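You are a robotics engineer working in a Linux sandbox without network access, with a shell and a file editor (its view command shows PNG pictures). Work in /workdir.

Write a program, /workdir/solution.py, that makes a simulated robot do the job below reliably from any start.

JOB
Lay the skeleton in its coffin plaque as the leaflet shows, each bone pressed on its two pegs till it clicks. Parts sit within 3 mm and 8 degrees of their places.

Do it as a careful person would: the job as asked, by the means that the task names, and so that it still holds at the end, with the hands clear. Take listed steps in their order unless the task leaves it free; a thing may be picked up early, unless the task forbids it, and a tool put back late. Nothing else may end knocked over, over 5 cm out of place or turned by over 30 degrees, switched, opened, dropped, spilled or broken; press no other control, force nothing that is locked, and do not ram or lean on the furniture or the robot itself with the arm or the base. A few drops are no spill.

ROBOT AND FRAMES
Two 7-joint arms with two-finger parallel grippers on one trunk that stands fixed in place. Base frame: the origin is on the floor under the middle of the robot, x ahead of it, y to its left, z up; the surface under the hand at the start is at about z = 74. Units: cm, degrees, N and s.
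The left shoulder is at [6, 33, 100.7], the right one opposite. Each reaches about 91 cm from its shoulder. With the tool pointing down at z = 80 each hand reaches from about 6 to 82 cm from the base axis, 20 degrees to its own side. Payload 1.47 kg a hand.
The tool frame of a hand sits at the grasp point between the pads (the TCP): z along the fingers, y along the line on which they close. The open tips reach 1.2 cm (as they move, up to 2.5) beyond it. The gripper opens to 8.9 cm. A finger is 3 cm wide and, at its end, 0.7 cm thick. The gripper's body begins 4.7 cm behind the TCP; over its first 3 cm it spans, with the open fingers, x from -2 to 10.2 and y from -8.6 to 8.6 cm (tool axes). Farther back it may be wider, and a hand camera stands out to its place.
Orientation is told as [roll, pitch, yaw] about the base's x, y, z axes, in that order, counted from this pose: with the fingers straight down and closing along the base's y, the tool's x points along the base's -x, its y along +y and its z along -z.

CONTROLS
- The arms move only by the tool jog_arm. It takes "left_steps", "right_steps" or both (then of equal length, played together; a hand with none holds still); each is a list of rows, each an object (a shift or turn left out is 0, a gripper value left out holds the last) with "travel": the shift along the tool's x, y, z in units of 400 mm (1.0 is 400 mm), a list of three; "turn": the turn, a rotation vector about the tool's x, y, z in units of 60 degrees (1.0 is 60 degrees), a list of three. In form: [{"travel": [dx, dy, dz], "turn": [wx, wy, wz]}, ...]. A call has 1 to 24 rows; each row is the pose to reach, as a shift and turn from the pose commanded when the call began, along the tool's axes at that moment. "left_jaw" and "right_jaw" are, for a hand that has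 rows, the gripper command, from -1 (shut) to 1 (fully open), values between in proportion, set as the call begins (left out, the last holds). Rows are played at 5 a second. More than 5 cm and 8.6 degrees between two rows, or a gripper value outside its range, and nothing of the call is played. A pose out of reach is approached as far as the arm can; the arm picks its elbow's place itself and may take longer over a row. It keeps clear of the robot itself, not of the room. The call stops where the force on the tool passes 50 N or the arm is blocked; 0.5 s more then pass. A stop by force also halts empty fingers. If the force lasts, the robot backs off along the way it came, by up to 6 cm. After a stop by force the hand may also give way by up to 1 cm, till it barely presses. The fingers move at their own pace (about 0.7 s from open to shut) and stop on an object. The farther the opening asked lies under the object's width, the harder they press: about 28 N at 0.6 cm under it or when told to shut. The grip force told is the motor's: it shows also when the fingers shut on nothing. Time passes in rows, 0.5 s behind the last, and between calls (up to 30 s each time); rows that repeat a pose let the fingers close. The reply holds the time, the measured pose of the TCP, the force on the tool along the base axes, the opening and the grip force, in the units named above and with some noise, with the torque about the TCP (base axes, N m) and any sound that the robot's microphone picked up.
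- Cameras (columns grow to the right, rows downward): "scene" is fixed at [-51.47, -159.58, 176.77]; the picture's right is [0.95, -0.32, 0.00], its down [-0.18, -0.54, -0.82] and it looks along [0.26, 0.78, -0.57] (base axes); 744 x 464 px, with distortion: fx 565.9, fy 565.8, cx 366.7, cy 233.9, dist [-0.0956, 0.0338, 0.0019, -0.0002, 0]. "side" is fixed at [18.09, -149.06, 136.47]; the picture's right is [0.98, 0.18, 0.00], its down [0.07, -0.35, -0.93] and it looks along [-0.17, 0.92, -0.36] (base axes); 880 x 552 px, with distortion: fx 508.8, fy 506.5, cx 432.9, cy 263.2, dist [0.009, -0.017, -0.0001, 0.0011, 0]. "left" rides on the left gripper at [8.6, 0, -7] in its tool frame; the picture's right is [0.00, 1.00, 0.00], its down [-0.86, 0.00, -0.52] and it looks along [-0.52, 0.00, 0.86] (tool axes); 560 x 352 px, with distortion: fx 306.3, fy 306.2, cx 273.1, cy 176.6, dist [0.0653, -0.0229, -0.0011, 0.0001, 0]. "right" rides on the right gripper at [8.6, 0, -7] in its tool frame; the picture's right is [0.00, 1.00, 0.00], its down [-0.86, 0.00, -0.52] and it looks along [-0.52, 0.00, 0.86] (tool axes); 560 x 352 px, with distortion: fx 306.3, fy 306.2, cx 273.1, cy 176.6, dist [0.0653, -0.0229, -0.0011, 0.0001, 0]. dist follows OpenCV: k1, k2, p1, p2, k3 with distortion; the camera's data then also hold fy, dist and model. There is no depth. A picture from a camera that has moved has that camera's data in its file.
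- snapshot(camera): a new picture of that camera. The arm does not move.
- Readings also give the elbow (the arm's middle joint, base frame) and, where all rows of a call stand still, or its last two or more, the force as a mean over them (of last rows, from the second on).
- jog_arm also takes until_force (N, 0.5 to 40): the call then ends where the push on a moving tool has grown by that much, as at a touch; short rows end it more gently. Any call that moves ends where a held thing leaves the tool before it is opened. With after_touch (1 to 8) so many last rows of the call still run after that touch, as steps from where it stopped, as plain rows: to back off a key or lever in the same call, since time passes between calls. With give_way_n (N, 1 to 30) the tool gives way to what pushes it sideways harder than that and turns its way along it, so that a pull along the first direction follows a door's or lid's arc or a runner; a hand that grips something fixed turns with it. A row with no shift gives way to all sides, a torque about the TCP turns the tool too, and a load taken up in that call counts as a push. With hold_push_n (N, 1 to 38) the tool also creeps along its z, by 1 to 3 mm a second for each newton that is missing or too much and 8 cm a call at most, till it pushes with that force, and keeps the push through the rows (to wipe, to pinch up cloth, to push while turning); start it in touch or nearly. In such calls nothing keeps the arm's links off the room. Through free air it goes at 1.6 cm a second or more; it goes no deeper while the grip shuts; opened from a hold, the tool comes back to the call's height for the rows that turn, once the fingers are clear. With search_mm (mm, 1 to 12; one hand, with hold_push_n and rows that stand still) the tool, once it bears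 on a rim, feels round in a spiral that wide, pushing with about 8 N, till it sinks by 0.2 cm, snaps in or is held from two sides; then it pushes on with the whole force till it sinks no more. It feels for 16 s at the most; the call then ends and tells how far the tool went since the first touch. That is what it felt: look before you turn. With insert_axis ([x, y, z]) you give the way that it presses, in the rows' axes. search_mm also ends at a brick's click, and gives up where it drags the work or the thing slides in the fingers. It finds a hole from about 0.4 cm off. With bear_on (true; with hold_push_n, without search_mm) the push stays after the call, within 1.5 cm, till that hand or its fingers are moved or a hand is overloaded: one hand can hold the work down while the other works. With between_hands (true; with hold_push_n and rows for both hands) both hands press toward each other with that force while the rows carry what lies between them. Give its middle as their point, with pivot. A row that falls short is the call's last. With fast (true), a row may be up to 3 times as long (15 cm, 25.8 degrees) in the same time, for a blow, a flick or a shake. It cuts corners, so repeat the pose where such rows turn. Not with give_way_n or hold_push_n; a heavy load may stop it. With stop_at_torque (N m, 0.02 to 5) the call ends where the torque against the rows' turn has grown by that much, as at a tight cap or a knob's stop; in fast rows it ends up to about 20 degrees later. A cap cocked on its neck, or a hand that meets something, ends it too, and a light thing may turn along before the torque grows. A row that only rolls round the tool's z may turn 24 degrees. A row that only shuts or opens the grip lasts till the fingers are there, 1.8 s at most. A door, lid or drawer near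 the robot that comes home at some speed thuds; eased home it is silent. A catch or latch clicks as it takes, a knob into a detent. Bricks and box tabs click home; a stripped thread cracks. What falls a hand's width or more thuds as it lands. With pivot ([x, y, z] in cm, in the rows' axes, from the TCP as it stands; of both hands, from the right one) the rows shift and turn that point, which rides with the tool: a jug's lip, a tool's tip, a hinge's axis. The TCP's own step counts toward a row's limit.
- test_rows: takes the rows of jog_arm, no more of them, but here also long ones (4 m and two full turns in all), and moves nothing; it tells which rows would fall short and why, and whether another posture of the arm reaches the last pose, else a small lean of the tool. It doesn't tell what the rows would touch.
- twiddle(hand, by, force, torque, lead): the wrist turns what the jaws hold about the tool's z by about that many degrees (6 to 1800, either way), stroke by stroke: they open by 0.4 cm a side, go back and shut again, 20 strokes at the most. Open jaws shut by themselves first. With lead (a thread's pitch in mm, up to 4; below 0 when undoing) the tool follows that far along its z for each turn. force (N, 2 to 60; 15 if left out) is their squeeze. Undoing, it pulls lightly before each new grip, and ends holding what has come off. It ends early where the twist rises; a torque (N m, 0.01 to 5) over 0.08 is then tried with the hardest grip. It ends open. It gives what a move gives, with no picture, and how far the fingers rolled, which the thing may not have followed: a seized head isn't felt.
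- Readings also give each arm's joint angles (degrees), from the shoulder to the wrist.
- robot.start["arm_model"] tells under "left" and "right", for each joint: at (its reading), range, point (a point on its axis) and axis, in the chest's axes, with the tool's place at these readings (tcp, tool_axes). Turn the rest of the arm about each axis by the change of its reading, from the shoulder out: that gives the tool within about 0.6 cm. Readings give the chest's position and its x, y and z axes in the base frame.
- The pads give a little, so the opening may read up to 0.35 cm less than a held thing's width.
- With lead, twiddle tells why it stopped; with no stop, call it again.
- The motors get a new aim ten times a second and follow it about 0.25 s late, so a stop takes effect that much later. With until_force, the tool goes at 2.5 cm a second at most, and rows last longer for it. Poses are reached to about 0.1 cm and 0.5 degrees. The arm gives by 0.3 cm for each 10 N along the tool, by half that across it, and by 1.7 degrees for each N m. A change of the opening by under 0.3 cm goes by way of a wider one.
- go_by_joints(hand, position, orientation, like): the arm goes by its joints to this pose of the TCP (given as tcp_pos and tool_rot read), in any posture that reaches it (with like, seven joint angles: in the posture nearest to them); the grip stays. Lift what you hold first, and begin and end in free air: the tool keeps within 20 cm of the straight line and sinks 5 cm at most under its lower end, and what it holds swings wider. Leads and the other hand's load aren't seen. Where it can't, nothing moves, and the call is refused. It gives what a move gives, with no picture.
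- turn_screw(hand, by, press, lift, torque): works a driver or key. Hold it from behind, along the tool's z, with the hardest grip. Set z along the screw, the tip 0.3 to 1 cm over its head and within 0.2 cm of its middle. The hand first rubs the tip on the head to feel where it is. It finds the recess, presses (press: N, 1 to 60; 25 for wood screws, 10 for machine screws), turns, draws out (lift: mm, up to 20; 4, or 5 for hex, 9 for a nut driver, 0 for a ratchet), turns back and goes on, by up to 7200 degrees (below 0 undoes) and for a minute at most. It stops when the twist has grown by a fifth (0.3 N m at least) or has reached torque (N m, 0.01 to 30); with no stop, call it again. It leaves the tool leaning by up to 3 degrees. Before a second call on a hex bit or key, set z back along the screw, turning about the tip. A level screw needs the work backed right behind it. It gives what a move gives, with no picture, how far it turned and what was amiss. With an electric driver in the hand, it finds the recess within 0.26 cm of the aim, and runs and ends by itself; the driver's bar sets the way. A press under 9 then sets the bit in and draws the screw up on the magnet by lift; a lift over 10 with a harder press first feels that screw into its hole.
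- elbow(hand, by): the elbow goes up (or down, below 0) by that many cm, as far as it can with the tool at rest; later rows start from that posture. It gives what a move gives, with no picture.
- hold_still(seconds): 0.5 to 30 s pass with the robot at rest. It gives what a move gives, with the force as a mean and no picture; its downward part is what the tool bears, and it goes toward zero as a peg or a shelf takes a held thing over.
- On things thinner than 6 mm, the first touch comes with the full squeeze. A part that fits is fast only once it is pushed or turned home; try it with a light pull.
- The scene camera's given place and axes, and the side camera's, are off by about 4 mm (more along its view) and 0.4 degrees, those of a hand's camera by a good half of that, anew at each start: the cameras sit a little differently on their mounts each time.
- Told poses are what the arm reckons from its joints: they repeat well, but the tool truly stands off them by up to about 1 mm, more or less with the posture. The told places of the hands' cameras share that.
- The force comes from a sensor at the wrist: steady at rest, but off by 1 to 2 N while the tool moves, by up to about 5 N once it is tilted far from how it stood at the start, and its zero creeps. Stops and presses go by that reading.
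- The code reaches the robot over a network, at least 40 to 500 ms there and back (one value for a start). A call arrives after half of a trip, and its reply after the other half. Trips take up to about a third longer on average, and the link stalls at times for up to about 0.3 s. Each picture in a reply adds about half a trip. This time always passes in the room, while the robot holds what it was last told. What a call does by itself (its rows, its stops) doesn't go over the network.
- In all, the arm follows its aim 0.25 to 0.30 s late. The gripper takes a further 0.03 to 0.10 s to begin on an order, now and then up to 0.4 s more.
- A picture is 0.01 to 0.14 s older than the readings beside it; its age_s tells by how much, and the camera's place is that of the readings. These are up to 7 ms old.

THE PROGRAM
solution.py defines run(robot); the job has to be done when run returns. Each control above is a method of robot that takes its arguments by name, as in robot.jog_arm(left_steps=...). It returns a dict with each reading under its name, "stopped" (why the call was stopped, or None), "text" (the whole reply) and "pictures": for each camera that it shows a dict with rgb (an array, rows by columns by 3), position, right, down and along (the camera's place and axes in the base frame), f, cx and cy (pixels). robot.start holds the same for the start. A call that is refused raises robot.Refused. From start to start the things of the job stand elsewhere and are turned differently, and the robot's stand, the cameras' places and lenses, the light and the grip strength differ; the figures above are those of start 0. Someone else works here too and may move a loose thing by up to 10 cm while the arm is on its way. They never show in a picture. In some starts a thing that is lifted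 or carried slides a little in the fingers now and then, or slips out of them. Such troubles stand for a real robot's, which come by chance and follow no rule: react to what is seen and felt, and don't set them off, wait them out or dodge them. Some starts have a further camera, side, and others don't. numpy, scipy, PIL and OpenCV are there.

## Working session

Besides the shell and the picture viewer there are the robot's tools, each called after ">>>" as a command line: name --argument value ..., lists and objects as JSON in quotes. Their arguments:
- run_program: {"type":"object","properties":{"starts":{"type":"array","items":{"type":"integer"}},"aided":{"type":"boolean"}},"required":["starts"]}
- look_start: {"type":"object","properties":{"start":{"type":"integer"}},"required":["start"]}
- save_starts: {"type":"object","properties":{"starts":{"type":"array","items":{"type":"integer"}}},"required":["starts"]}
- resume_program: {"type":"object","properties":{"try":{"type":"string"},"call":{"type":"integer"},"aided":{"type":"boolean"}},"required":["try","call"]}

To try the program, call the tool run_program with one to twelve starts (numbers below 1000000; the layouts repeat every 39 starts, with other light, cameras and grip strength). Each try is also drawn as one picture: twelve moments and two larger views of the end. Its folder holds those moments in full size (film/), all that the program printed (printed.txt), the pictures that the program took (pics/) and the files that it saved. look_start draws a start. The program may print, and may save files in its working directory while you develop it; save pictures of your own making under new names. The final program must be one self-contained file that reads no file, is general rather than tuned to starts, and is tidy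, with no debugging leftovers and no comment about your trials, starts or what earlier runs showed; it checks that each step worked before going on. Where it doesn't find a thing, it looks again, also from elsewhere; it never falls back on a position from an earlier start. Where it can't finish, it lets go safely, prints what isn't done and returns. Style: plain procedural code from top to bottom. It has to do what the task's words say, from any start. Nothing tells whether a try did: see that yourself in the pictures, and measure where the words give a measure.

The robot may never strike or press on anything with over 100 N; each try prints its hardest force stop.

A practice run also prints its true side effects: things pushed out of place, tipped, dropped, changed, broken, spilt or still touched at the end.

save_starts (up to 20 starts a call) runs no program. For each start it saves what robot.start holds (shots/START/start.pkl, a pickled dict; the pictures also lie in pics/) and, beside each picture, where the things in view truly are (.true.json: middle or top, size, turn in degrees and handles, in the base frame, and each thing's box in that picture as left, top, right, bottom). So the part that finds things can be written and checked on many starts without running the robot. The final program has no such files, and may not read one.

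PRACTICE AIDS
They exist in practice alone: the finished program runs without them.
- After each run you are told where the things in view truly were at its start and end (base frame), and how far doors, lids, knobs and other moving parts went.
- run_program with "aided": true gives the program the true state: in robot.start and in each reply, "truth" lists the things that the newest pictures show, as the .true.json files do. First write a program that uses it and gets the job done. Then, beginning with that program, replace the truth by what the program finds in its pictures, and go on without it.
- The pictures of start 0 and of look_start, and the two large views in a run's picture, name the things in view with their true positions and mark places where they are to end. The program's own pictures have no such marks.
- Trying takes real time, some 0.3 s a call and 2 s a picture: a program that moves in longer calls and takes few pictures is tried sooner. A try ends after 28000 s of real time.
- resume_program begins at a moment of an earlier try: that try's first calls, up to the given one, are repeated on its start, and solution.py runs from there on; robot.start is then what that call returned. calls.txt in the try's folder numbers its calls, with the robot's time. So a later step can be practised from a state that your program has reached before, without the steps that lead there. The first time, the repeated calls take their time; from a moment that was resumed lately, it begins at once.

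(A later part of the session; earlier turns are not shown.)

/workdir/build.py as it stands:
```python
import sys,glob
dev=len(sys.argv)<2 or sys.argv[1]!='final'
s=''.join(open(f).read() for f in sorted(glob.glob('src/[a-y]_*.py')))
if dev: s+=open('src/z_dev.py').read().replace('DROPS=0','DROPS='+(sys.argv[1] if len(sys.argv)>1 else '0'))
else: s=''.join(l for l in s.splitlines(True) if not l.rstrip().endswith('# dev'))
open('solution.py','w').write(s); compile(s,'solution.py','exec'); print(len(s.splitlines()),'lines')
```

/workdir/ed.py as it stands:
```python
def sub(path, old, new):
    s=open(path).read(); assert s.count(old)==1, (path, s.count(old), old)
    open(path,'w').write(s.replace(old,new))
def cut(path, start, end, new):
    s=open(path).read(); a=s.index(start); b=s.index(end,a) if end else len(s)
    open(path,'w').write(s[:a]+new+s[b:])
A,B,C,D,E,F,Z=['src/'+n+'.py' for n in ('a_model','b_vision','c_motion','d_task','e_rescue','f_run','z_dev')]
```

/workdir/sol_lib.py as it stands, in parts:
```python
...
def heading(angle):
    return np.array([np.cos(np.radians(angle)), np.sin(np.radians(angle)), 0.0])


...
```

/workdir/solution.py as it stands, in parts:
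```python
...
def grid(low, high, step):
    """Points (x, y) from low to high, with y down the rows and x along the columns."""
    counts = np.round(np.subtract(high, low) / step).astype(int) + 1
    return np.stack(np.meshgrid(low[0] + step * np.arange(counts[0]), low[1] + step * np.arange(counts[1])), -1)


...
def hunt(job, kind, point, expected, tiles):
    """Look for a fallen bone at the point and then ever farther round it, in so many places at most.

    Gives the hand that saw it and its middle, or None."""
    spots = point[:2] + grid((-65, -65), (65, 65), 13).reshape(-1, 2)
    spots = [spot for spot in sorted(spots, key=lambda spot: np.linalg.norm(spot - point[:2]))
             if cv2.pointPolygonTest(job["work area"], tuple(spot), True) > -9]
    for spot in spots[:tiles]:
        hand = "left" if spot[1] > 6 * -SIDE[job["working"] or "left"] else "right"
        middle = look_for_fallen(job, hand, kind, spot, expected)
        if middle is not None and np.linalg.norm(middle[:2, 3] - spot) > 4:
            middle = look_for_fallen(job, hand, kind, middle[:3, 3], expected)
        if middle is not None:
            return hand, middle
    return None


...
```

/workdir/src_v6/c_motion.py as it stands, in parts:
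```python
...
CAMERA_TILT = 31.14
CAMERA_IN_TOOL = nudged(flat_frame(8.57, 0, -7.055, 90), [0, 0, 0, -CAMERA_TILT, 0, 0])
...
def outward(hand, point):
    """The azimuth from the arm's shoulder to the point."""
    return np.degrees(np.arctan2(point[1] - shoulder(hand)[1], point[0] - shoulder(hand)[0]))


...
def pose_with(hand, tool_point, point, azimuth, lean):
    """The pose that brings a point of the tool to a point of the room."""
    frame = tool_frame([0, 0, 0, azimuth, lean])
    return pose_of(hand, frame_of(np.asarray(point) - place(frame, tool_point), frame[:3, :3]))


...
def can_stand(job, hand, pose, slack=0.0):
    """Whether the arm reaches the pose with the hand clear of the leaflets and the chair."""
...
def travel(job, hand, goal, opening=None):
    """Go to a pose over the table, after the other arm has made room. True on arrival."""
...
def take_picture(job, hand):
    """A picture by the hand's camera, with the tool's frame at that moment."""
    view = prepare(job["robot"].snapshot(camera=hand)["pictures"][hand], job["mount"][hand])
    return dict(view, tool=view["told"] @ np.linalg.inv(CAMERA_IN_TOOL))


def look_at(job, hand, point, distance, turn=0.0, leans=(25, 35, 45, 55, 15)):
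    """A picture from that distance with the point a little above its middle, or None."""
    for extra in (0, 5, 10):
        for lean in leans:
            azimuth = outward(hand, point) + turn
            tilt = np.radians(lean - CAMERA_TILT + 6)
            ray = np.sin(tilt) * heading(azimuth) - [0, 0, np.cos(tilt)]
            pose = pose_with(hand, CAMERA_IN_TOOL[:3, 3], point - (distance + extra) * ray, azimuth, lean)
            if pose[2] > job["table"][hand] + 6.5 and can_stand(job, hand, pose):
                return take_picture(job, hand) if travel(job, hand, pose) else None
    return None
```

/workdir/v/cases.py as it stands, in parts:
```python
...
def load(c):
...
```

```bash
cd /workdir; cp -r src src_v7pre; cat > /tmp/e.py <<'E'
from ed import *
cut(C,'def look_at(job, hand, point','\n\n\n@@@' if False else None,'''def look_at(job, hand, point, distance, turn=0.0, leans=(25, 35, 45, 55, 15)):
    """A picture from that distance and side, as nearly as the arm can, with the point just above its middle, or None."""
    for share, extra, lean in product((1, 0.7), (0, 5, 10), leans):
        azimuth = outward(hand, point) + share * turn
        tilt = np.radians(lean - CAMERA_TILT + 6)
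        ray = np.sin(tilt) * heading(azimuth) - [0, 0, np.cos(tilt)]
        pose = pose_with(hand, CAMERA_IN_TOOL[:3, 3], point - (distance + extra) * ray, azimuth, lean)
        if pose[2] > job["table"][hand] + 6.5 and can_stand(job, hand, pose):
            return take_picture(job, hand) if travel(job, hand, pose) else None
    return None


''')
E
tail -c 200 src/c_motion.py | cat -A | tail -5; PYTHONPATH=. python3 /tmp/e.py; diff src_v7pre/c_motion.py src/c_motion.py; python3 build.py 2; awk 'length>122' src/[a-f]*.py | grep -v "# dev"; python3 - <<'E'
import glob,json
out=[]
for d in sorted(glob.glob('/workdir/shots/*')):
    for f in glob.glob(d+'/pics/*scene*.true.json')[:1]:
        t=json.load(open(f)); t=t if isinstance(t,list) else t.get('things',t)
        for x in t:
            if 'plaque' in x['name']: out.append((round(x['centre'][0]),round(x['centre'][1]),d.split('/')[-1]))
print(sorted(out))
E
```

```text
, azimuth, lean)$
            if pose[2] > job["table"][hand] + 6.5 and can_stand(job, hand, pose):$
                return take_picture(job, hand) if travel(job, hand, pose) else None$
    return None$
$
236,244c236,243
<     """A picture from that distance with the point a little above its middle, or None."""
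<     for extra in (0, 5, 10):
<         for lean in leans:
<             azimuth = outward(hand, point) + turn
<             tilt = np.radians(lean - CAMERA_TILT + 6)
<             ray = np.sin(tilt) * heading(azimuth) - [0, 0, np.cos(tilt)]
<             pose = pose_with(hand, CAMERA_IN_TOOL[:3, 3], point - (distance + extra) * ray, azimuth, lean)
<             if pose[2] > job["table"][hand] + 6.5 and can_stand(job, hand, pose):
<                 return take_picture(job, hand) if travel(job, hand, pose) else None
---
>     """A picture from that distance and side, as nearly as the arm can, with the point just above its middle, or None."""
>     for share, extra, lean in product((1, 0.7), (0, 5, 10), leans):
>         azimuth = outward(hand, point) + share * turn
>         tilt = np.radians(lean - CAMERA_TILT + 6)
>         ray = np.sin(tilt) * heading(azimuth) - [0, 0, np.cos(tilt)]
>         pose = pose_with(hand, CAMERA_IN_TOOL[:3, 3], point - (distance + extra) * ray, azimuth, lean)
>         if pose[2] > job["table"][hand] + 6.5 and can_stand(job, hand, pose):
>             return take_picture(job, hand) if travel(job, hand, pose) else None
245a245
> 
1768 lines
[(51, 0, '23'), (56, 14, '33'), (56, 15, '21'), (58, -1, '2'), (58, 1, '27'), (58, 12, '20'), (59, -5, '9'), (59, -1, '3'), (59, -1, '32'), (59, 3, '4'), (59, 4, '12'), (59, 9, '29'), (59, 13, '38'), (59, 14, '34'), (60, -1, '6'), (60, 13, '14'), (62, 1, '35'), (64, -6, '18'), (64, -1, '16'), (64, -1, '28'), (64, -1, '7'), (64, 7, '1'), (64, 9, '13'), (64, 9, '19'), (64, 9, '26'), (64, 14, '22'), (65, -4, '5'), (65, 5, '8'), (65, 10, '24'), (68, 10, '0'), (69, -2, '31'), (69, -1, '37'), (69, 1, '30'), (69, 9, '11'), (69, 13, '17'), (69, 14, '36'), (70, 4, '25'), (70, 5, '10'), (70, 12, '15')]
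```

>>> run_program --starts '[25,31,37,30,11,15]' --aided true

```text
start 25: the program ran to its end; ended at 1375 s after 596 calls; force stops 0; side effects: none; picture: runs/019_start25/film.png
truly, at the start (base frame, cm): coffin plaque middle [70.1, 4.0, 75.0], turned -88.0 degrees; flat skeleton ribcage middle [79.5, -13.8, 74.5], turned -100.0 degrees; flat skeleton skull middle [60.3, -24.0, 74.5], turned 163.0 degrees; flat skeleton pelvis middle [82.5, -27.2, 74.5], turned -23.0 degrees; thigh bone middle [74.9, 30.4, 74.5], turned 75.0 degrees; thigh bone middle [70.7, -12.0, 74.5], turned -113.0 degrees; shin bone middle [75.2, 17.4, 74.5], turned 75.0 degrees; shin bone middle [83.7, -19.6, 74.5], turned 83.0 degrees; flat skeleton foot middle [55.4, 18.1, 74.5], turned 162.0 degrees; flat skeleton foot middle [60.5, -17.3, 74.5], turned -50.0 degrees; upper arm bone middle [62.1, 29.9, 74.5], turned -13.0 degrees; upper arm bone middle [72.1, -26.6, 74.5], turned 113.0 degrees; forearm bone middle [69.6, 25.2, 74.5], turned 24.0 degrees; forearm bone middle [50.4, -14.3, 74.5], turned -147.0 degrees; flat skeleton hand middle [49.8, 14.4, 74.5], turned 156.0 degrees; flat skeleton hand middle [51.5, -27.2, 74.5], turned -93.0 degrees
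truly, at the end (base frame, cm): coffin plaque middle [70.2, 4.0, 75.0], turned -88.0 degrees; flat skeleton ribcage middle [75.7, 4.2, 75.8], turned -87.0 degrees; flat skeleton skull middle [80.8, 4.4, 75.8], turned -88.0 degrees; flat skeleton pelvis middle [71.5, 4.1, 75.8], turned -88.0 degrees; thigh bone middle [67.3, 5.8, 75.8], turned 92.0 degrees; thigh bone middle [67.4, 2.0, 75.8], turned -88.0 degrees; shin bone middle [62.6, 1.9, 75.8], turned 92.0 degrees; shin bone middle [62.4, 5.6, 75.8], turned 92.0 degrees; flat skeleton foot middle [58.6, 5.5, 75.8], turned -88.0 degrees; flat skeleton foot middle [58.8, 1.7, 75.8], turned -88.0 degrees; upper arm bone middle [75.7, 9.5, 75.8], turned -88.0 degrees; upper arm bone middle [76.1, -1.1, 75.8], turned -88.0 degrees; forearm bone middle [72.0, 9.4, 75.8], turned 93.0 degrees; forearm bone middle [72.4, -1.2, 75.8], turned -88.0 degrees; flat skeleton hand middle [68.7, 9.3, 75.8], turned -88.0 degrees; flat skeleton hand middle [69.1, -1.3, 75.8], turned -88.0 degrees
The skull slipped from the fingers and is looked for.
The shin slipped from the fingers and is looked for.
The upper arm slipped from the fingers and is looked for.
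The hand slipped from the fingers and is looked for.
All fifteen bones have clicked on their pegs.

start 31: the program ran to its end; ended at 1548 s after 707 calls; force stops 0; side effects: none; picture: runs/019_start31/film.png
truly, at the start (base frame, cm): coffin plaque middle [68.9, -2.0, 75.0], turned -91.0 degrees; flat skeleton ribcage middle [74.3, -23.5, 74.5], turned -105.0 degrees; flat skeleton skull middle [81.8, -18.1, 74.5], turned 10.0 degrees; flat skeleton pelvis middle [52.5, -18.9, 74.5], turned -27.0 degrees; thigh bone middle [47.2, 18.9, 74.5], turned -150.0 degrees; thigh bone middle [40.7, -26.0, 74.5], turned -121.0 degrees; shin bone middle [59.8, 11.6, 74.5], turned 74.0 degrees; shin bone middle [51.3, -30.8, 74.5], turned 96.0 degrees; flat skeleton foot middle [79.6, 19.9, 74.5], turned -148.0 degrees; flat skeleton foot middle [49.8, -12.9, 74.5], turned 32.0 degrees; upper arm bone middle [71.0, 26.5, 74.5], turned -5.0 degrees; upper arm bone middle [81.5, -31.9, 74.5], turned -46.0 degrees; forearm bone middle [72.2, 15.1, 74.5], turned 20.0 degrees; forearm bone middle [73.5, -17.3, 74.5], turned -58.0 degrees; flat skeleton hand middle [48.8, 7.2, 74.5], turned -9.0 degrees; flat skeleton hand middle [65.3, -20.8, 74.5], turned 9.0 degrees
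truly, at the end (base frame, cm): coffin plaque middle [68.9, -2.0, 75.0], turned -91.0 degrees; flat skeleton ribcage middle [74.4, -2.0, 75.8], turned -91.0 degrees; flat skeleton skull middle [79.5, -2.1, 75.8], turned -91.0 degrees; flat skeleton pelvis middle [70.2, -2.0, 75.8], turned -91.0 degrees; thigh bone middle [66.1, -3.8, 75.8], turned 89.0 degrees; thigh bone middle [66.1, 0.0, 75.8], turned -91.0 degrees; shin bone middle [61.2, 0.1, 75.8], turned 89.0 degrees; shin bone middle [61.2, -3.7, 75.8], turned 89.0 degrees; flat skeleton foot middle [57.4, -3.7, 75.8], turned -91.0 degrees; flat skeleton foot middle [57.4, 0.1, 75.8], turned -91.0 degrees; upper arm bone middle [74.7, 3.3, 75.8], turned 89.0 degrees; upper arm bone middle [74.5, -7.3, 75.8], turned -91.0 degrees; forearm bone middle [71.0, 3.3, 75.8], turned 89.0 degrees; forearm bone middle [70.8, -7.3, 75.8], turned -91.0 degrees; flat skeleton hand middle [67.6, 3.4, 75.8], turned -91.0 degrees; flat skeleton hand middle [67.5, -7.2, 75.8], turned -91.0 degrees
The skull slid in the fingers or missed its pegs, and was laid down to be gripped anew.
The pelvis slipped from the fingers and is looked for.
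The thigh slipped from the fingers and is looked for.
The foot slipped from the fingers and is looked for.
The foot slipped from the fingers and is looked for.
The forearm slipped from the fingers and is looked for.
All fifteen bones have clicked on their pegs.

start 37: the program ran to its end; ended at 1372 s after 647 calls; force stops 0; side effects: none; picture: runs/019_start37/film.png
truly, at the start (base frame, cm): coffin plaque middle [69.0, -1.0, 75.0], turned -90.0 degrees; flat skeleton ribcage middle [67.0, -18.0, 74.5], turned -83.0 degrees; flat skeleton skull middle [61.8, -33.2, 74.5], turned 63.0 degrees; flat skeleton pelvis middle [44.2, -12.5, 74.5], turned 152.0 degrees; thigh bone middle [48.1, -0.4, 74.5], turned -52.0 degrees; thigh bone middle [72.6, -25.2, 74.5], turned 86.0 degrees; shin bone middle [69.9, 13.9, 74.5], turned 48.0 degrees; shin bone middle [78.1, -14.1, 74.5], turned 122.0 degrees; flat skeleton foot middle [61.4, 11.6, 74.5], turned 51.0 degrees; flat skeleton foot middle [52.3, -21.0, 74.5], turned -48.0 degrees; upper arm bone middle [78.6, -26.7, 74.5], turned -142.0 degrees; upper arm bone middle [51.1, -6.7, 74.5], turned -84.0 degrees; forearm bone middle [77.1, 23.3, 74.5], turned 170.0 degrees; forearm bone middle [90.8, -30.9, 74.5], turned -58.0 degrees; flat skeleton hand middle [74.6, -19.2, 74.5], turned 16.0 degrees; flat skeleton hand middle [59.0, -17.0, 74.5], turned 114.0 degrees
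truly, at the end (base frame, cm): coffin plaque middle [69.0, -1.0, 75.0], turned -90.0 degrees; flat skeleton ribcage middle [74.5, -1.0, 75.8], turned -90.0 degrees; flat skeleton skull middle [79.6, -1.0, 75.8], turned -90.0 degrees; flat skeleton pelvis middle [70.3, -1.0, 75.8], turned -89.0 degrees; thigh bone middle [66.2, 0.9, 75.8], turned -90.0 degrees; thigh bone middle [66.2, -2.9, 75.8], turned 90.0 degrees; shin bone middle [61.3, 0.9, 75.8], turned 90.0 degrees; shin bone middle [61.3, -2.9, 75.8], turned 90.0 degrees; flat skeleton foot middle [57.6, 0.9, 75.8], turned -90.0 degrees; flat skeleton foot middle [57.6, -2.9, 75.8], turned -90.0 degrees; upper arm bone middle [74.7, -6.3, 75.8], turned -90.0 degrees; upper arm bone middle [74.7, 4.3, 75.8], turned -90.0 degrees; forearm bone middle [71.0, 4.3, 75.8], turned -91.0 degrees; forearm bone middle [71.0, -6.3, 75.8], turned -90.0 degrees; flat skeleton hand middle [67.7, 4.3, 75.8], turned -91.0 degrees; flat skeleton hand middle [67.7, -6.3, 75.8], turned -91.0 degrees
The ribcage slipped from the fingers and is looked for.
The thigh slipped from the fingers and is looked for.
The upper arm slipped from the fingers and is looked for.
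The upper arm slid in the fingers or missed its pegs, and was laid down to be gripped anew.
The hand slipped from the fingers and is looked for.
All fifteen bones have clicked on their pegs.

start 30: the program ran to its end; ended at 1095 s after 495 calls; force stops 0; side effects: none; picture: runs/019_start30/film.png
truly, at the start (base frame, cm): coffin plaque middle [69.0, 0.7, 75.0], turned -90.0 degrees; flat skeleton ribcage middle [70.2, -27.1, 74.5], turned -33.0 degrees; flat skeleton skull middle [43.8, 0.1, 74.5], turned -67.0 degrees; flat skeleton pelvis middle [46.2, -17.9, 74.5], turned 96.0 degrees; thigh bone middle [53.5, 27.1, 74.5], turned 106.0 degrees; thigh bone middle [80.2, -15.5, 74.5], turned -38.0 degrees; shin bone middle [46.1, 15.6, 74.5], turned -13.0 degrees; shin bone middle [79.6, -24.0, 74.5], turned 54.0 degrees; flat skeleton foot middle [56.3, 14.1, 74.5], turned 59.0 degrees; flat skeleton foot middle [40.6, -24.6, 74.5], turned 17.0 degrees; upper arm bone middle [75.4, 24.9, 74.5], turned -171.0 degrees; upper arm bone middle [62.2, -22.0, 74.5], turned 154.0 degrees; forearm bone middle [80.1, 19.7, 74.5], turned -60.0 degrees; forearm bone middle [65.7, -15.4, 74.5], turned -148.0 degrees; flat skeleton hand middle [62.4, 21.8, 74.5], turned 134.0 degrees; flat skeleton hand middle [73.9, -17.6, 74.5], turned -122.0 degrees
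truly, at the end (base frame, cm): coffin plaque middle [69.0, 0.7, 75.0], turned -90.0 degrees; flat skeleton ribcage middle [74.5, 0.7, 75.8], turned -90.0 degrees; flat skeleton skull middle [79.6, 0.7, 75.8], turned -90.0 degrees; flat skeleton pelvis middle [70.3, 0.7, 75.8], turned -90.0 degrees; thigh bone middle [66.2, 2.6, 75.8], turned 90.0 degrees; thigh bone middle [66.2, -1.2, 75.8], turned -90.0 degrees; shin bone middle [61.3, 2.6, 75.8], turned -90.0 degrees; shin bone middle [61.3, -1.2, 75.8], turned 90.0 degrees; flat skeleton foot middle [57.5, 2.6, 75.8], turned -90.0 degrees; flat skeleton foot middle [57.5, -1.2, 75.8], turned -90.0 degrees; upper arm bone middle [74.7, 6.0, 75.8], turned -90.0 degrees; upper arm bone middle [74.7, -4.6, 75.8], turned -90.0 degrees; forearm bone middle [71.0, 6.0, 75.8], turned -90.0 degrees; forearm bone middle [71.0, -4.6, 75.8], turned -90.0 degrees; flat skeleton hand middle [67.7, 6.0, 75.8], turned -90.0 degrees; flat skeleton hand middle [67.7, -4.6, 75.8], turned -90.0 degrees
The skull slipped from the fingers and is looked for.
The shin slipped from the fingers and is looked for.
The upper arm slipped from the fingers and is looked for.
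The upper arm slipped from the fingers and is looked for.
All fifteen bones have clicked on their pegs.

start 11: the program ran to its end; ended at 1018 s after 550 calls; force stops 0; side effects: none; picture: runs/019_start11/film.png
truly, at the start (base frame, cm): coffin plaque middle [69.3, 8.7, 75.0], turned -92.0 degrees; flat skeleton ribcage middle [60.0, -14.2, 74.5], turned -112.0 degrees; flat skeleton skull middle [74.9, -22.9, 74.5], turned 64.0 degrees; flat skeleton pelvis middle [59.9, -22.5, 74.5], turned -83.0 degrees; thigh bone middle [49.2, 23.1, 74.5], turned -72.0 degrees; thigh bone middle [85.3, -23.7, 74.5], turned -37.0 degrees; shin bone middle [62.0, 23.7, 74.5], turned -77.0 degrees; shin bone middle [73.2, -15.6, 74.5], turned -61.0 degrees; flat skeleton foot middle [59.6, 37.2, 74.5], turned -148.0 degrees; flat skeleton foot middle [48.1, 9.3, 74.5], turned -144.0 degrees; upper arm bone middle [80.0, 32.3, 74.5], turned 50.0 degrees; upper arm bone middle [47.6, -6.6, 74.5], turned 78.0 degrees; forearm bone middle [68.3, 25.5, 74.5], turned 117.0 degrees; forearm bone middle [67.4, -12.6, 74.5], turned 125.0 degrees; flat skeleton hand middle [60.4, -5.2, 74.5], turned -169.0 degrees; flat skeleton hand middle [45.9, -16.8, 74.5], turned 137.0 degrees
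truly, at the end (base frame, cm): coffin plaque middle [69.3, 8.7, 75.0], turned -92.0 degrees; flat skeleton ribcage middle [74.8, 8.5, 75.8], turned -92.0 degrees; flat skeleton skull middle [79.9, 8.3, 75.8], turned -93.0 degrees; flat skeleton pelvis middle [70.6, 8.6, 75.8], turned -93.0 degrees; thigh bone middle [66.6, 10.7, 75.8], turned -92.0 degrees; thigh bone middle [66.4, 6.9, 75.8], turned -92.0 degrees; shin bone middle [61.7, 10.9, 75.8], turned -92.0 degrees; shin bone middle [61.5, 7.1, 75.8], turned -92.0 degrees; flat skeleton foot middle [57.9, 11.0, 75.8], turned -93.0 degrees; flat skeleton foot middle [57.7, 7.2, 75.8], turned -93.0 degrees; upper arm bone middle [75.2, 13.8, 75.8], turned 88.0 degrees; upper arm bone middle [74.8, 3.2, 75.8], turned 88.0 degrees; forearm bone middle [71.5, 13.9, 75.8], turned 88.0 degrees; forearm bone middle [71.1, 3.3, 75.8], turned 87.0 degrees; flat skeleton hand middle [67.8, 3.4, 75.8], turned -92.0 degrees; flat skeleton hand middle [68.2, 14.0, 75.8], turned -93.0 degrees
The thigh slipped from the fingers and is looked for.
The foot slipped from the fingers and is looked for.
The forearm slipped from the fingers and is looked for.
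The hand slipped from the fingers and is looked for.
All fifteen bones have clicked on their pegs.

start 15: the program ran to its end; ended at 2192 s after 845 calls; force stops 0; side effects: none; picture: runs/019_start15/film.png
truly, at the start (base frame, cm): coffin plaque middle [70.2, 12.3, 75.0], turned -87.0 degrees; flat skeleton ribcage middle [79.5, -3.0, 74.5], turned -107.0 degrees; flat skeleton skull middle [65.6, -17.1, 74.5], turned -27.0 degrees; flat skeleton pelvis middle [43.3, -3.0, 74.5], turned -100.0 degrees; thigh bone middle [55.7, 26.9, 74.5], turned 160.0 degrees; thigh bone middle [83.3, -11.9, 74.5], turned 159.0 degrees; shin bone middle [63.6, 35.0, 74.5], turned 84.0 degrees; shin bone middle [47.3, 6.0, 74.5], turned 23.0 degrees; flat skeleton foot middle [70.8, 36.9, 74.5], turned -73.0 degrees; flat skeleton foot middle [69.1, -0.4, 74.5], turned 60.0 degrees; upper arm bone middle [81.1, 33.0, 74.5], turned -22.0 degrees; upper arm bone middle [62.9, -9.9, 74.5], turned 163.0 degrees; forearm bone middle [70.8, 29.4, 74.5], turned -125.0 degrees; forearm bone middle [56.0, -8.2, 74.5], turned 140.0 degrees; flat skeleton hand middle [61.3, 29.4, 74.5], turned 71.0 degrees; flat skeleton hand middle [60.9, -3.4, 74.5], turned -163.0 degrees
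truly, at the end (base frame, cm): coffin plaque middle [63.3, 12.4, 75.0], turned -86.0 degrees; flat skeleton ribcage middle [68.8, 12.8, 75.8], turned -86.0 degrees; flat skeleton skull middle [73.9, 13.1, 75.8], turned -86.0 degrees; flat skeleton pelvis middle [64.6, 12.5, 75.8], turned -86.0 degrees; thigh bone middle [60.4, 14.1, 75.8], turned 94.0 degrees; thigh bone middle [60.7, 10.4, 75.8], turned 93.0 degrees; shin bone middle [55.5, 13.8, 75.8], turned 93.0 degrees; shin bone middle [55.8, 10.0, 75.8], turned 94.0 degrees; flat skeleton foot middle [52.0, 9.8, 75.8], turned -87.0 degrees; flat skeleton foot middle [31.1, 12.9, 74.5], turned -50.0 degrees; upper arm bone middle [81.1, 33.0, 74.5], turned -22.0 degrees; upper arm bone middle [62.9, -9.9, 74.5], turned 163.0 degrees; forearm bone middle [70.8, 29.4, 74.5], turned -125.0 degrees; forearm bone middle [56.0, -8.2, 74.5], turned 140.0 degrees; flat skeleton hand middle [61.3, 29.4, 74.5], turned 71.0 degrees; flat skeleton hand middle [60.9, -3.4, 74.5], turned -163.0 degrees
The thigh slipped from the fingers and is looked for.
The foot slipped from the fingers and is looked for.
The foot slipped from the fingers and is looked for.
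Not laid: foot, upper arm, upper arm, forearm, forearm, hand, hand
```

```bash
cd /workdir; cp final_v6.py solution.py; r=runs/019_start15; grep -n " plaque \|calibrate\|DROP\|RESCUE\|rescue\|NOTE\|LOST\|SLID\|travel short" $r/log.txt | cut -c1-260 | head -40; echo; awk '/DROP foot/{f=1} f' $r/log.txt | cut -c1-220 | head -70
```

```text
2:#34 plaque [63.51, 12.55] -87.60 was [70.27, 12.33] -87.34
4:#44 calibrate right [21,28,27] [-0.1, 0.0, 0.06, 0.04, 0.04, -0.04, 63.36, 12.51, 73.95, -86.65] felt 74.00 res [0.18,0.12,0.19]
5:#56 calibrate left [30,23,23] [0.18, 0.01, 0.22, -0.03, 0.01, 0.06, 63.5, 12.44, 74.02, -86.64] felt 74.03 res [0.20,0.25,0.22]
56:#183 DROP thigh 4 [55.83, 10.03, 81.95, 3.5, 22.0]
57:#183 LOST None
58:#187 plaque [63.5, 12.6] -87.40 was [63.46, 12.45] -86.56
62:#197 RESCUE hand=left pose=[55.25, 9.84, 78.23, -0.61, 22.0] width=2.14 play=0.45 overlap=0.77 way=[left,0,-1] slope=0.16 lean=10 cost=3.35
63:#203 rescue held 1.33 True
66:#219 RESCUE hand=left pose=[46.16, 1.58, 76.85, -52.97, 36.0] width=5.00 play=0.45 overlap=0.56 way=[left,1,1] slope=0.01 lean=-24 cost=19.39
67:#224 rescue held 5.00 True
101:#308 DROP foot 7 [53.91, 20.48, 82.81, 7.25, -25.0]
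102:#308 LOST None
103:#312 plaque [63.58, 12.37] -85.40 was [63.41, 12.42] -86.46
107:#320 RESCUE hand=left pose=[50.27, 21.28, 76.61, 97.03, 0.0] width=2.87 play=0.45 overlap=0.79 way=[left,1,1] slope=0.17 lean=60 cost=23.14
108:#326 rescue held 2.72 True
128:#388 DROP foot 8 [46.32, 7.51, 82.84, 22.7, 55.0]
129:#388 LOST None
130:#392 plaque [63.63, 12.37] -85.40 was [63.4, 12.39] -86.52
137:#425 travel short left 0 [41.88, 21.88, 88.5, -17.22, 25.0] True [41.93, 21.87, 88.5, -17.19, 25.2] None [-145.50,25.20,157.10,164.50,-27.30,15.20,19.10]
147:#491 plaque [63.64, 12.38] -85.80 was [63.46, 12.44] -86.44
153:#511 plaque [63.63, 12.43] -85.60 was [63.46, 12.44] -86.41
157:#521 plaque [63.58, 12.43] -86.00 was [63.45, 12.46] -86.38
181:#693 plaque [63.63, 12.43] -85.80 was [63.43, 12.44] -86.45
185:#703 plaque [63.58, 12.43] -85.60 was [63.45, 12.42] -86.41

#308 DROP foot 7 [53.91, 20.48, 82.81, 7.25, -25.0]
#308 LOST None
#312 plaque [63.58, 12.37] -85.40 was [63.41, 12.42] -86.46
#312   by pegs [63.45, 12.44] -86.41
#320 fallen fits [[0.70,[50.34, 20.68, 74.77],True],[0.45,[60.68, 14.26, 76.25],False],[0.39,[59.56, 19.57, 75.41],True]]
#320 fallen foot 4 [50.34, 20.68, 74.77] normal [-0.12, 0.99, 0.0] votes [0.11,-0.16] true [[[50.30,20.70,74.80],90]]
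#320 RESCUE hand=left pose=[50.27, 21.28, 76.61, 97.03, 0.0] width=2.87 play=0.45 overlap=0.79 way=[left,1,1] slope=0.17 lean=60 cost=23.14
#326 rescue held 2.72 True
#342 fallen fits [[0.90,[45.45, -2.3, 74.49],True],[0.42,[45.62, -2.37, 75.37],True],[0.31,[51.4, 5.69, 75.26],False]]
#342 fallen foot 4 [45.45, -2.3, 74.49] normal [0.02, 0.0, 1.0] votes [2.10,0] true [[[45.40,-2.30,74.50],0]]
#342 PLAN foot hand=left turn=0 lean=10 slot=[foot,[1.90,-11.50]] cost=1.35 flip=0 [45.46, -2.29] t 679.70
#344 close look foot 0.96 [45.46, -2.3] -168.18 was [45.46, -2.29] print 0.95
#346 touch True 74.04
#350 gripped foot like 0.78 moved [-0.01, 0.01] 0.20 w 2.01 true [[-0.06,0.01,0.03,0,0]]
#353 hover foot like 0.86 moved [0.0, -0.01] 0.13 w 2.01 true [[-0.01,-0.00,0.06,-1,0]]
#353 pegs 4 [0.0, 0.0] 0.00 [63.4, 12.39] -86.52
#357 probe [0,0] [-0.08, -0.03] 0.32 False 
#358 pressed [-0.04, -0.01, -0.06, 0.1, 0.11] [1.10,0.60,-0.60] snap 2.01 aim [-0.06, 0.0]
#361 sits foot True 0.94 0.00 [0.01, 0.0]
#361 PLAN foot hand=left turn=180 lean=10 slot=None cost=14.85 [69.14, -0.38] t 719.60
#363 close look foot 0.95 [69.24, -0.44] 59.66 was [69.14, -0.38] print 0.97
#365 touch True 74.07
#369 gripped foot like 0.90 moved [-0.01, 0.04] 1.43 w 2.01 true [[-0.12,0.01,0.03,0,0]]
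#375 PLAN foot hand=left turn=0 lean=10 slot=[foot,[-1.90,-11.50]] cost=1.64 flip=0 [46.0, -2.0] t 745.10
#378 close look foot 0.92 [45.97, -2.04] -36.31 was [46.0, -2.0] print 0.95
#380 touch True 74.05
#384 gripped foot like 0.89 moved [0.02, 0.01] -1.48 w 2.01 true [[-0.05,0.01,0.03,0,0]]
#388 DROP foot 8 [46.32, 7.51, 82.84, 22.7, 55.0]
#388 LOST None
#392 plaque [63.63, 12.37] -85.40 was [63.4, 12.39] -86.52
#392   by pegs [63.46, 12.44] -86.44
#400 fallen fits [[0.53,[52.07, 9.65, 76.57],False],[0.36,[54.13, 6.51, 77.07],True],[0.35,[49.69, 12.82, 77.41],False]]
#400 fallen foot 4 [52.07, 9.65, 76.63] normal [0.11, 0.71, 0.69] votes [0.25,0] true [[[52.00,9.80,75.80],0]]
#408 fallen fits [[0.44,[55.97, 13.28, 76.48],True],[0.40,[60.24, 12.84, 77.27],True],[0.39,[55.92, 5.61, 76.3],True]]
#416 fallen fits [[0.27,[39.66, -0.04, 75.54],True],[0.25,[39.92, -0.24, 75.47],True],[0.23,[38.92, -0.9, 75.8],True]]
#424 fallen fits [[0.45,[60.84, 10.33, 76.41],False],[0.38,[64.76, 3.93, 74.72],True],[0.36,[61.46, 4.54, 75.79],True]]
#425 travel short left 0 [41.88, 21.88, 88.5, -17.22, 25.0] True [41.93, 21.87, 88.5, -17.19, 25.2] None [-145.50,25.20,157.10,164.50,-27.30,15.20,19.10]
#435 fallen fits [[0.40,[54.1, 18.58, 75.53],True],[0.39,[54.0, 18.35, 74.34],False],[0.37,[53.75, 18.46, 75.52],True]]
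#443 fallen fits [[0.39,[63.24, -9.61, 74.74],True],[0.37,[60.88, -3.57, 75.58],True],[0.35,[63.24, -9.28, 74.62],True]]
#451 fallen fits [[0.39,[60.93, 14.56, 77.74],True],[0.37,[55.02, 18.75, 74.89],True],[0.35,[51.46, 17.86, 74.87],True]]
#459 fallen fits [[0.46,[76.83, 13.11, 75.23],False],[0.42,[72.5, 5.36, 75.79],True],[0.41,[71.14, 12.13, 76.81],True]]
#469 fallen fits [[0.39,[62.75, -10.43, 74.66],False],[0.34,[62.98, -10.35, 75.27],True],[0.33,[53.12, -22.68, 76.92],False]]
#477 fallen fits [[0.38,[64.21, -8.21, 76.25],True],[0.33,[65.5, -10.64, 75.77],True],[0.29,[66.29, -8.54, 75.81],True]]
#477 NO PLAN foot 0 0
#485 PLAN foot hand=left turn=0 lean=10 slot=[foot,[-1.90,-11.50]] cost=5.49 flip=0 [31.21, 12.9] t 1072.20
#489 close look foot 0.95 [31.18, 12.82] 130.02 was [31.21, 12.9] print 0.01
#491 plaque [63.64, 12.38] -85.80 was [63.46, 12.44] -86.44
#491   by pegs [63.46, 12.44] -86.41
#499 fallen fits [[0.43,[51.9, 9.79, 76.72],True],[0.36,[52.04, 16.27, 77.65],True],[0.36,[51.13, 16.16, 77.49],True]]
#499 NO PLAN foot 1 0
#507 PLAN foot hand=left turn=0 lean=10 slot=[foot,[-1.90,-11.50]] cost=2.40 flip=0 [31.19, 12.92] t 1146.70
#509 close look foot 0.94 [31.19, 12.86] 130.04 was [31.19, 12.92] print 0.06
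#511 plaque [63.63, 12.43] -85.60 was [63.46, 12.44] -86.41
#511   by pegs [63.45, 12.46] -86.38
#519 fallen fits [[0.43,[51.91, 9.8, 76.63],True],[0.35,[52.15, 16.5, 77.22],True],[0.32,[52.02, 17.26, 76.45],True]]
#519 NO PLAN foot 2 0
#521 plaque [63.58, 12.43] -86.00 was [63.45, 12.46] -86.38
#521   by pegs [63.43, 12.44] -86.45
#529 fallen fits [[0.45,[51.89, 9.8, 76.62],True],[0.35,[52.12, 16.32, 77.66],True],[0.33,[52.3, 16.27, 77.77],True]]
#537 fallen fits [[0.35,[52.23, 6.32, 74.54],False],[0.32,[51.57, 5.58, 75.69],True],[0.29,[50.92, 5.48, 75.99],True]]
#545 fallen fits [[0.45,[60.61, 14.1, 76.42],False],[0.40,[56.33, 13.51, 76.63],True],[0.35,[53.7, 16.7, 77.15],True]]
#555 fallen fits [[0.31,[46.8, -20.47, 75.03],True],[0.28,[37.04, -19.51, 74.55],False],[0.28,[47.29, -20.71, 74.77],True]]
#563 fallen fits [[0.35,[62.38, 4.61, 76.28],True],[0.31,[56.66, 5.62, 76.91],True],[0.29,[52.89, 5.85, 76.82],True]]
#573 fallen fits [[0.39,[63.52, 20.94, 75.48],True],[0.35,[63.55, 20.94, 75.3],True],[0.34,[55.41, 18.9, 75.51],True]]
#583 fallen fits [[0.35,[62.9, -10.25, 75.4],True],[0.31,[57.15, -9.12, 76.38],True],[0.29,[62.7, -10.57, 75.86],True]]
#593 fallen fits [[0.28,[52.82, 46.1, 76.06],True],[0.24,[50.58, 40.07, 76.6],True],[0.24,[48.97, 39.68, 75.54],True]]
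#601 fallen fits [[0.39,[77.04, 13.8, 76.58],True],[0.38,[77.05, 12.95, 76.95],True],[0.36,[77.09, 11.67, 77.1],True]]
#609 fallen fits [[0.47,[71.21, 4.77, 76.21],True],[0.43,[67.92, 3.8, 74.05],False],[0.42,[68.6, 3.64, 75.18],True]]
#617 fallen fits [[0.40,[72.59, 20.58, 75.28],False],[0.36,[62.73, 30.17, 76.7],True],[0.32,[66.45, 21.05, 75.84],True]]
#627 fallen fits [[0.41,[63.37, -10.17, 75.19],False],[0.33,[63.26, -9.26, 75.57],False],[0.29,[63.94, -10.26, 76.35],True]]
```

```bash
cd /workdir; cat > /tmp/e.py <<'E'
from ed import *
sub(E,'''    spots = [spot for spot in sorted(spots, key=lambda spot: np.linalg.norm(spot - point[:2]))
             if cv2.pointPolygonTest(job["work area"], tuple(spot), True) > -9]
    for spot in spots[:tiles]:
''','''    first, *others = sorted(spots, key=lambda spot: np.linalg.norm(spot - point[:2]))
    others = [spot for spot in others if cv2.pointPolygonTest(job["work area"], tuple(spot), True) > -9]
    for spot in [first, *others][:tiles]:
''')
E
PYTHONPATH=. python3 /tmp/e.py; python3 build.py 2; python3 - <<'E'
import sys; sys.path.insert(0,'/workdir')
import solution as S, numpy as np
g=S.grid((-65,-65),(65,65),13).reshape(-1,2); print(len(g), np.linalg.norm(g,axis=1).min())
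E
```

```text
1768 lines
121 0.0
```

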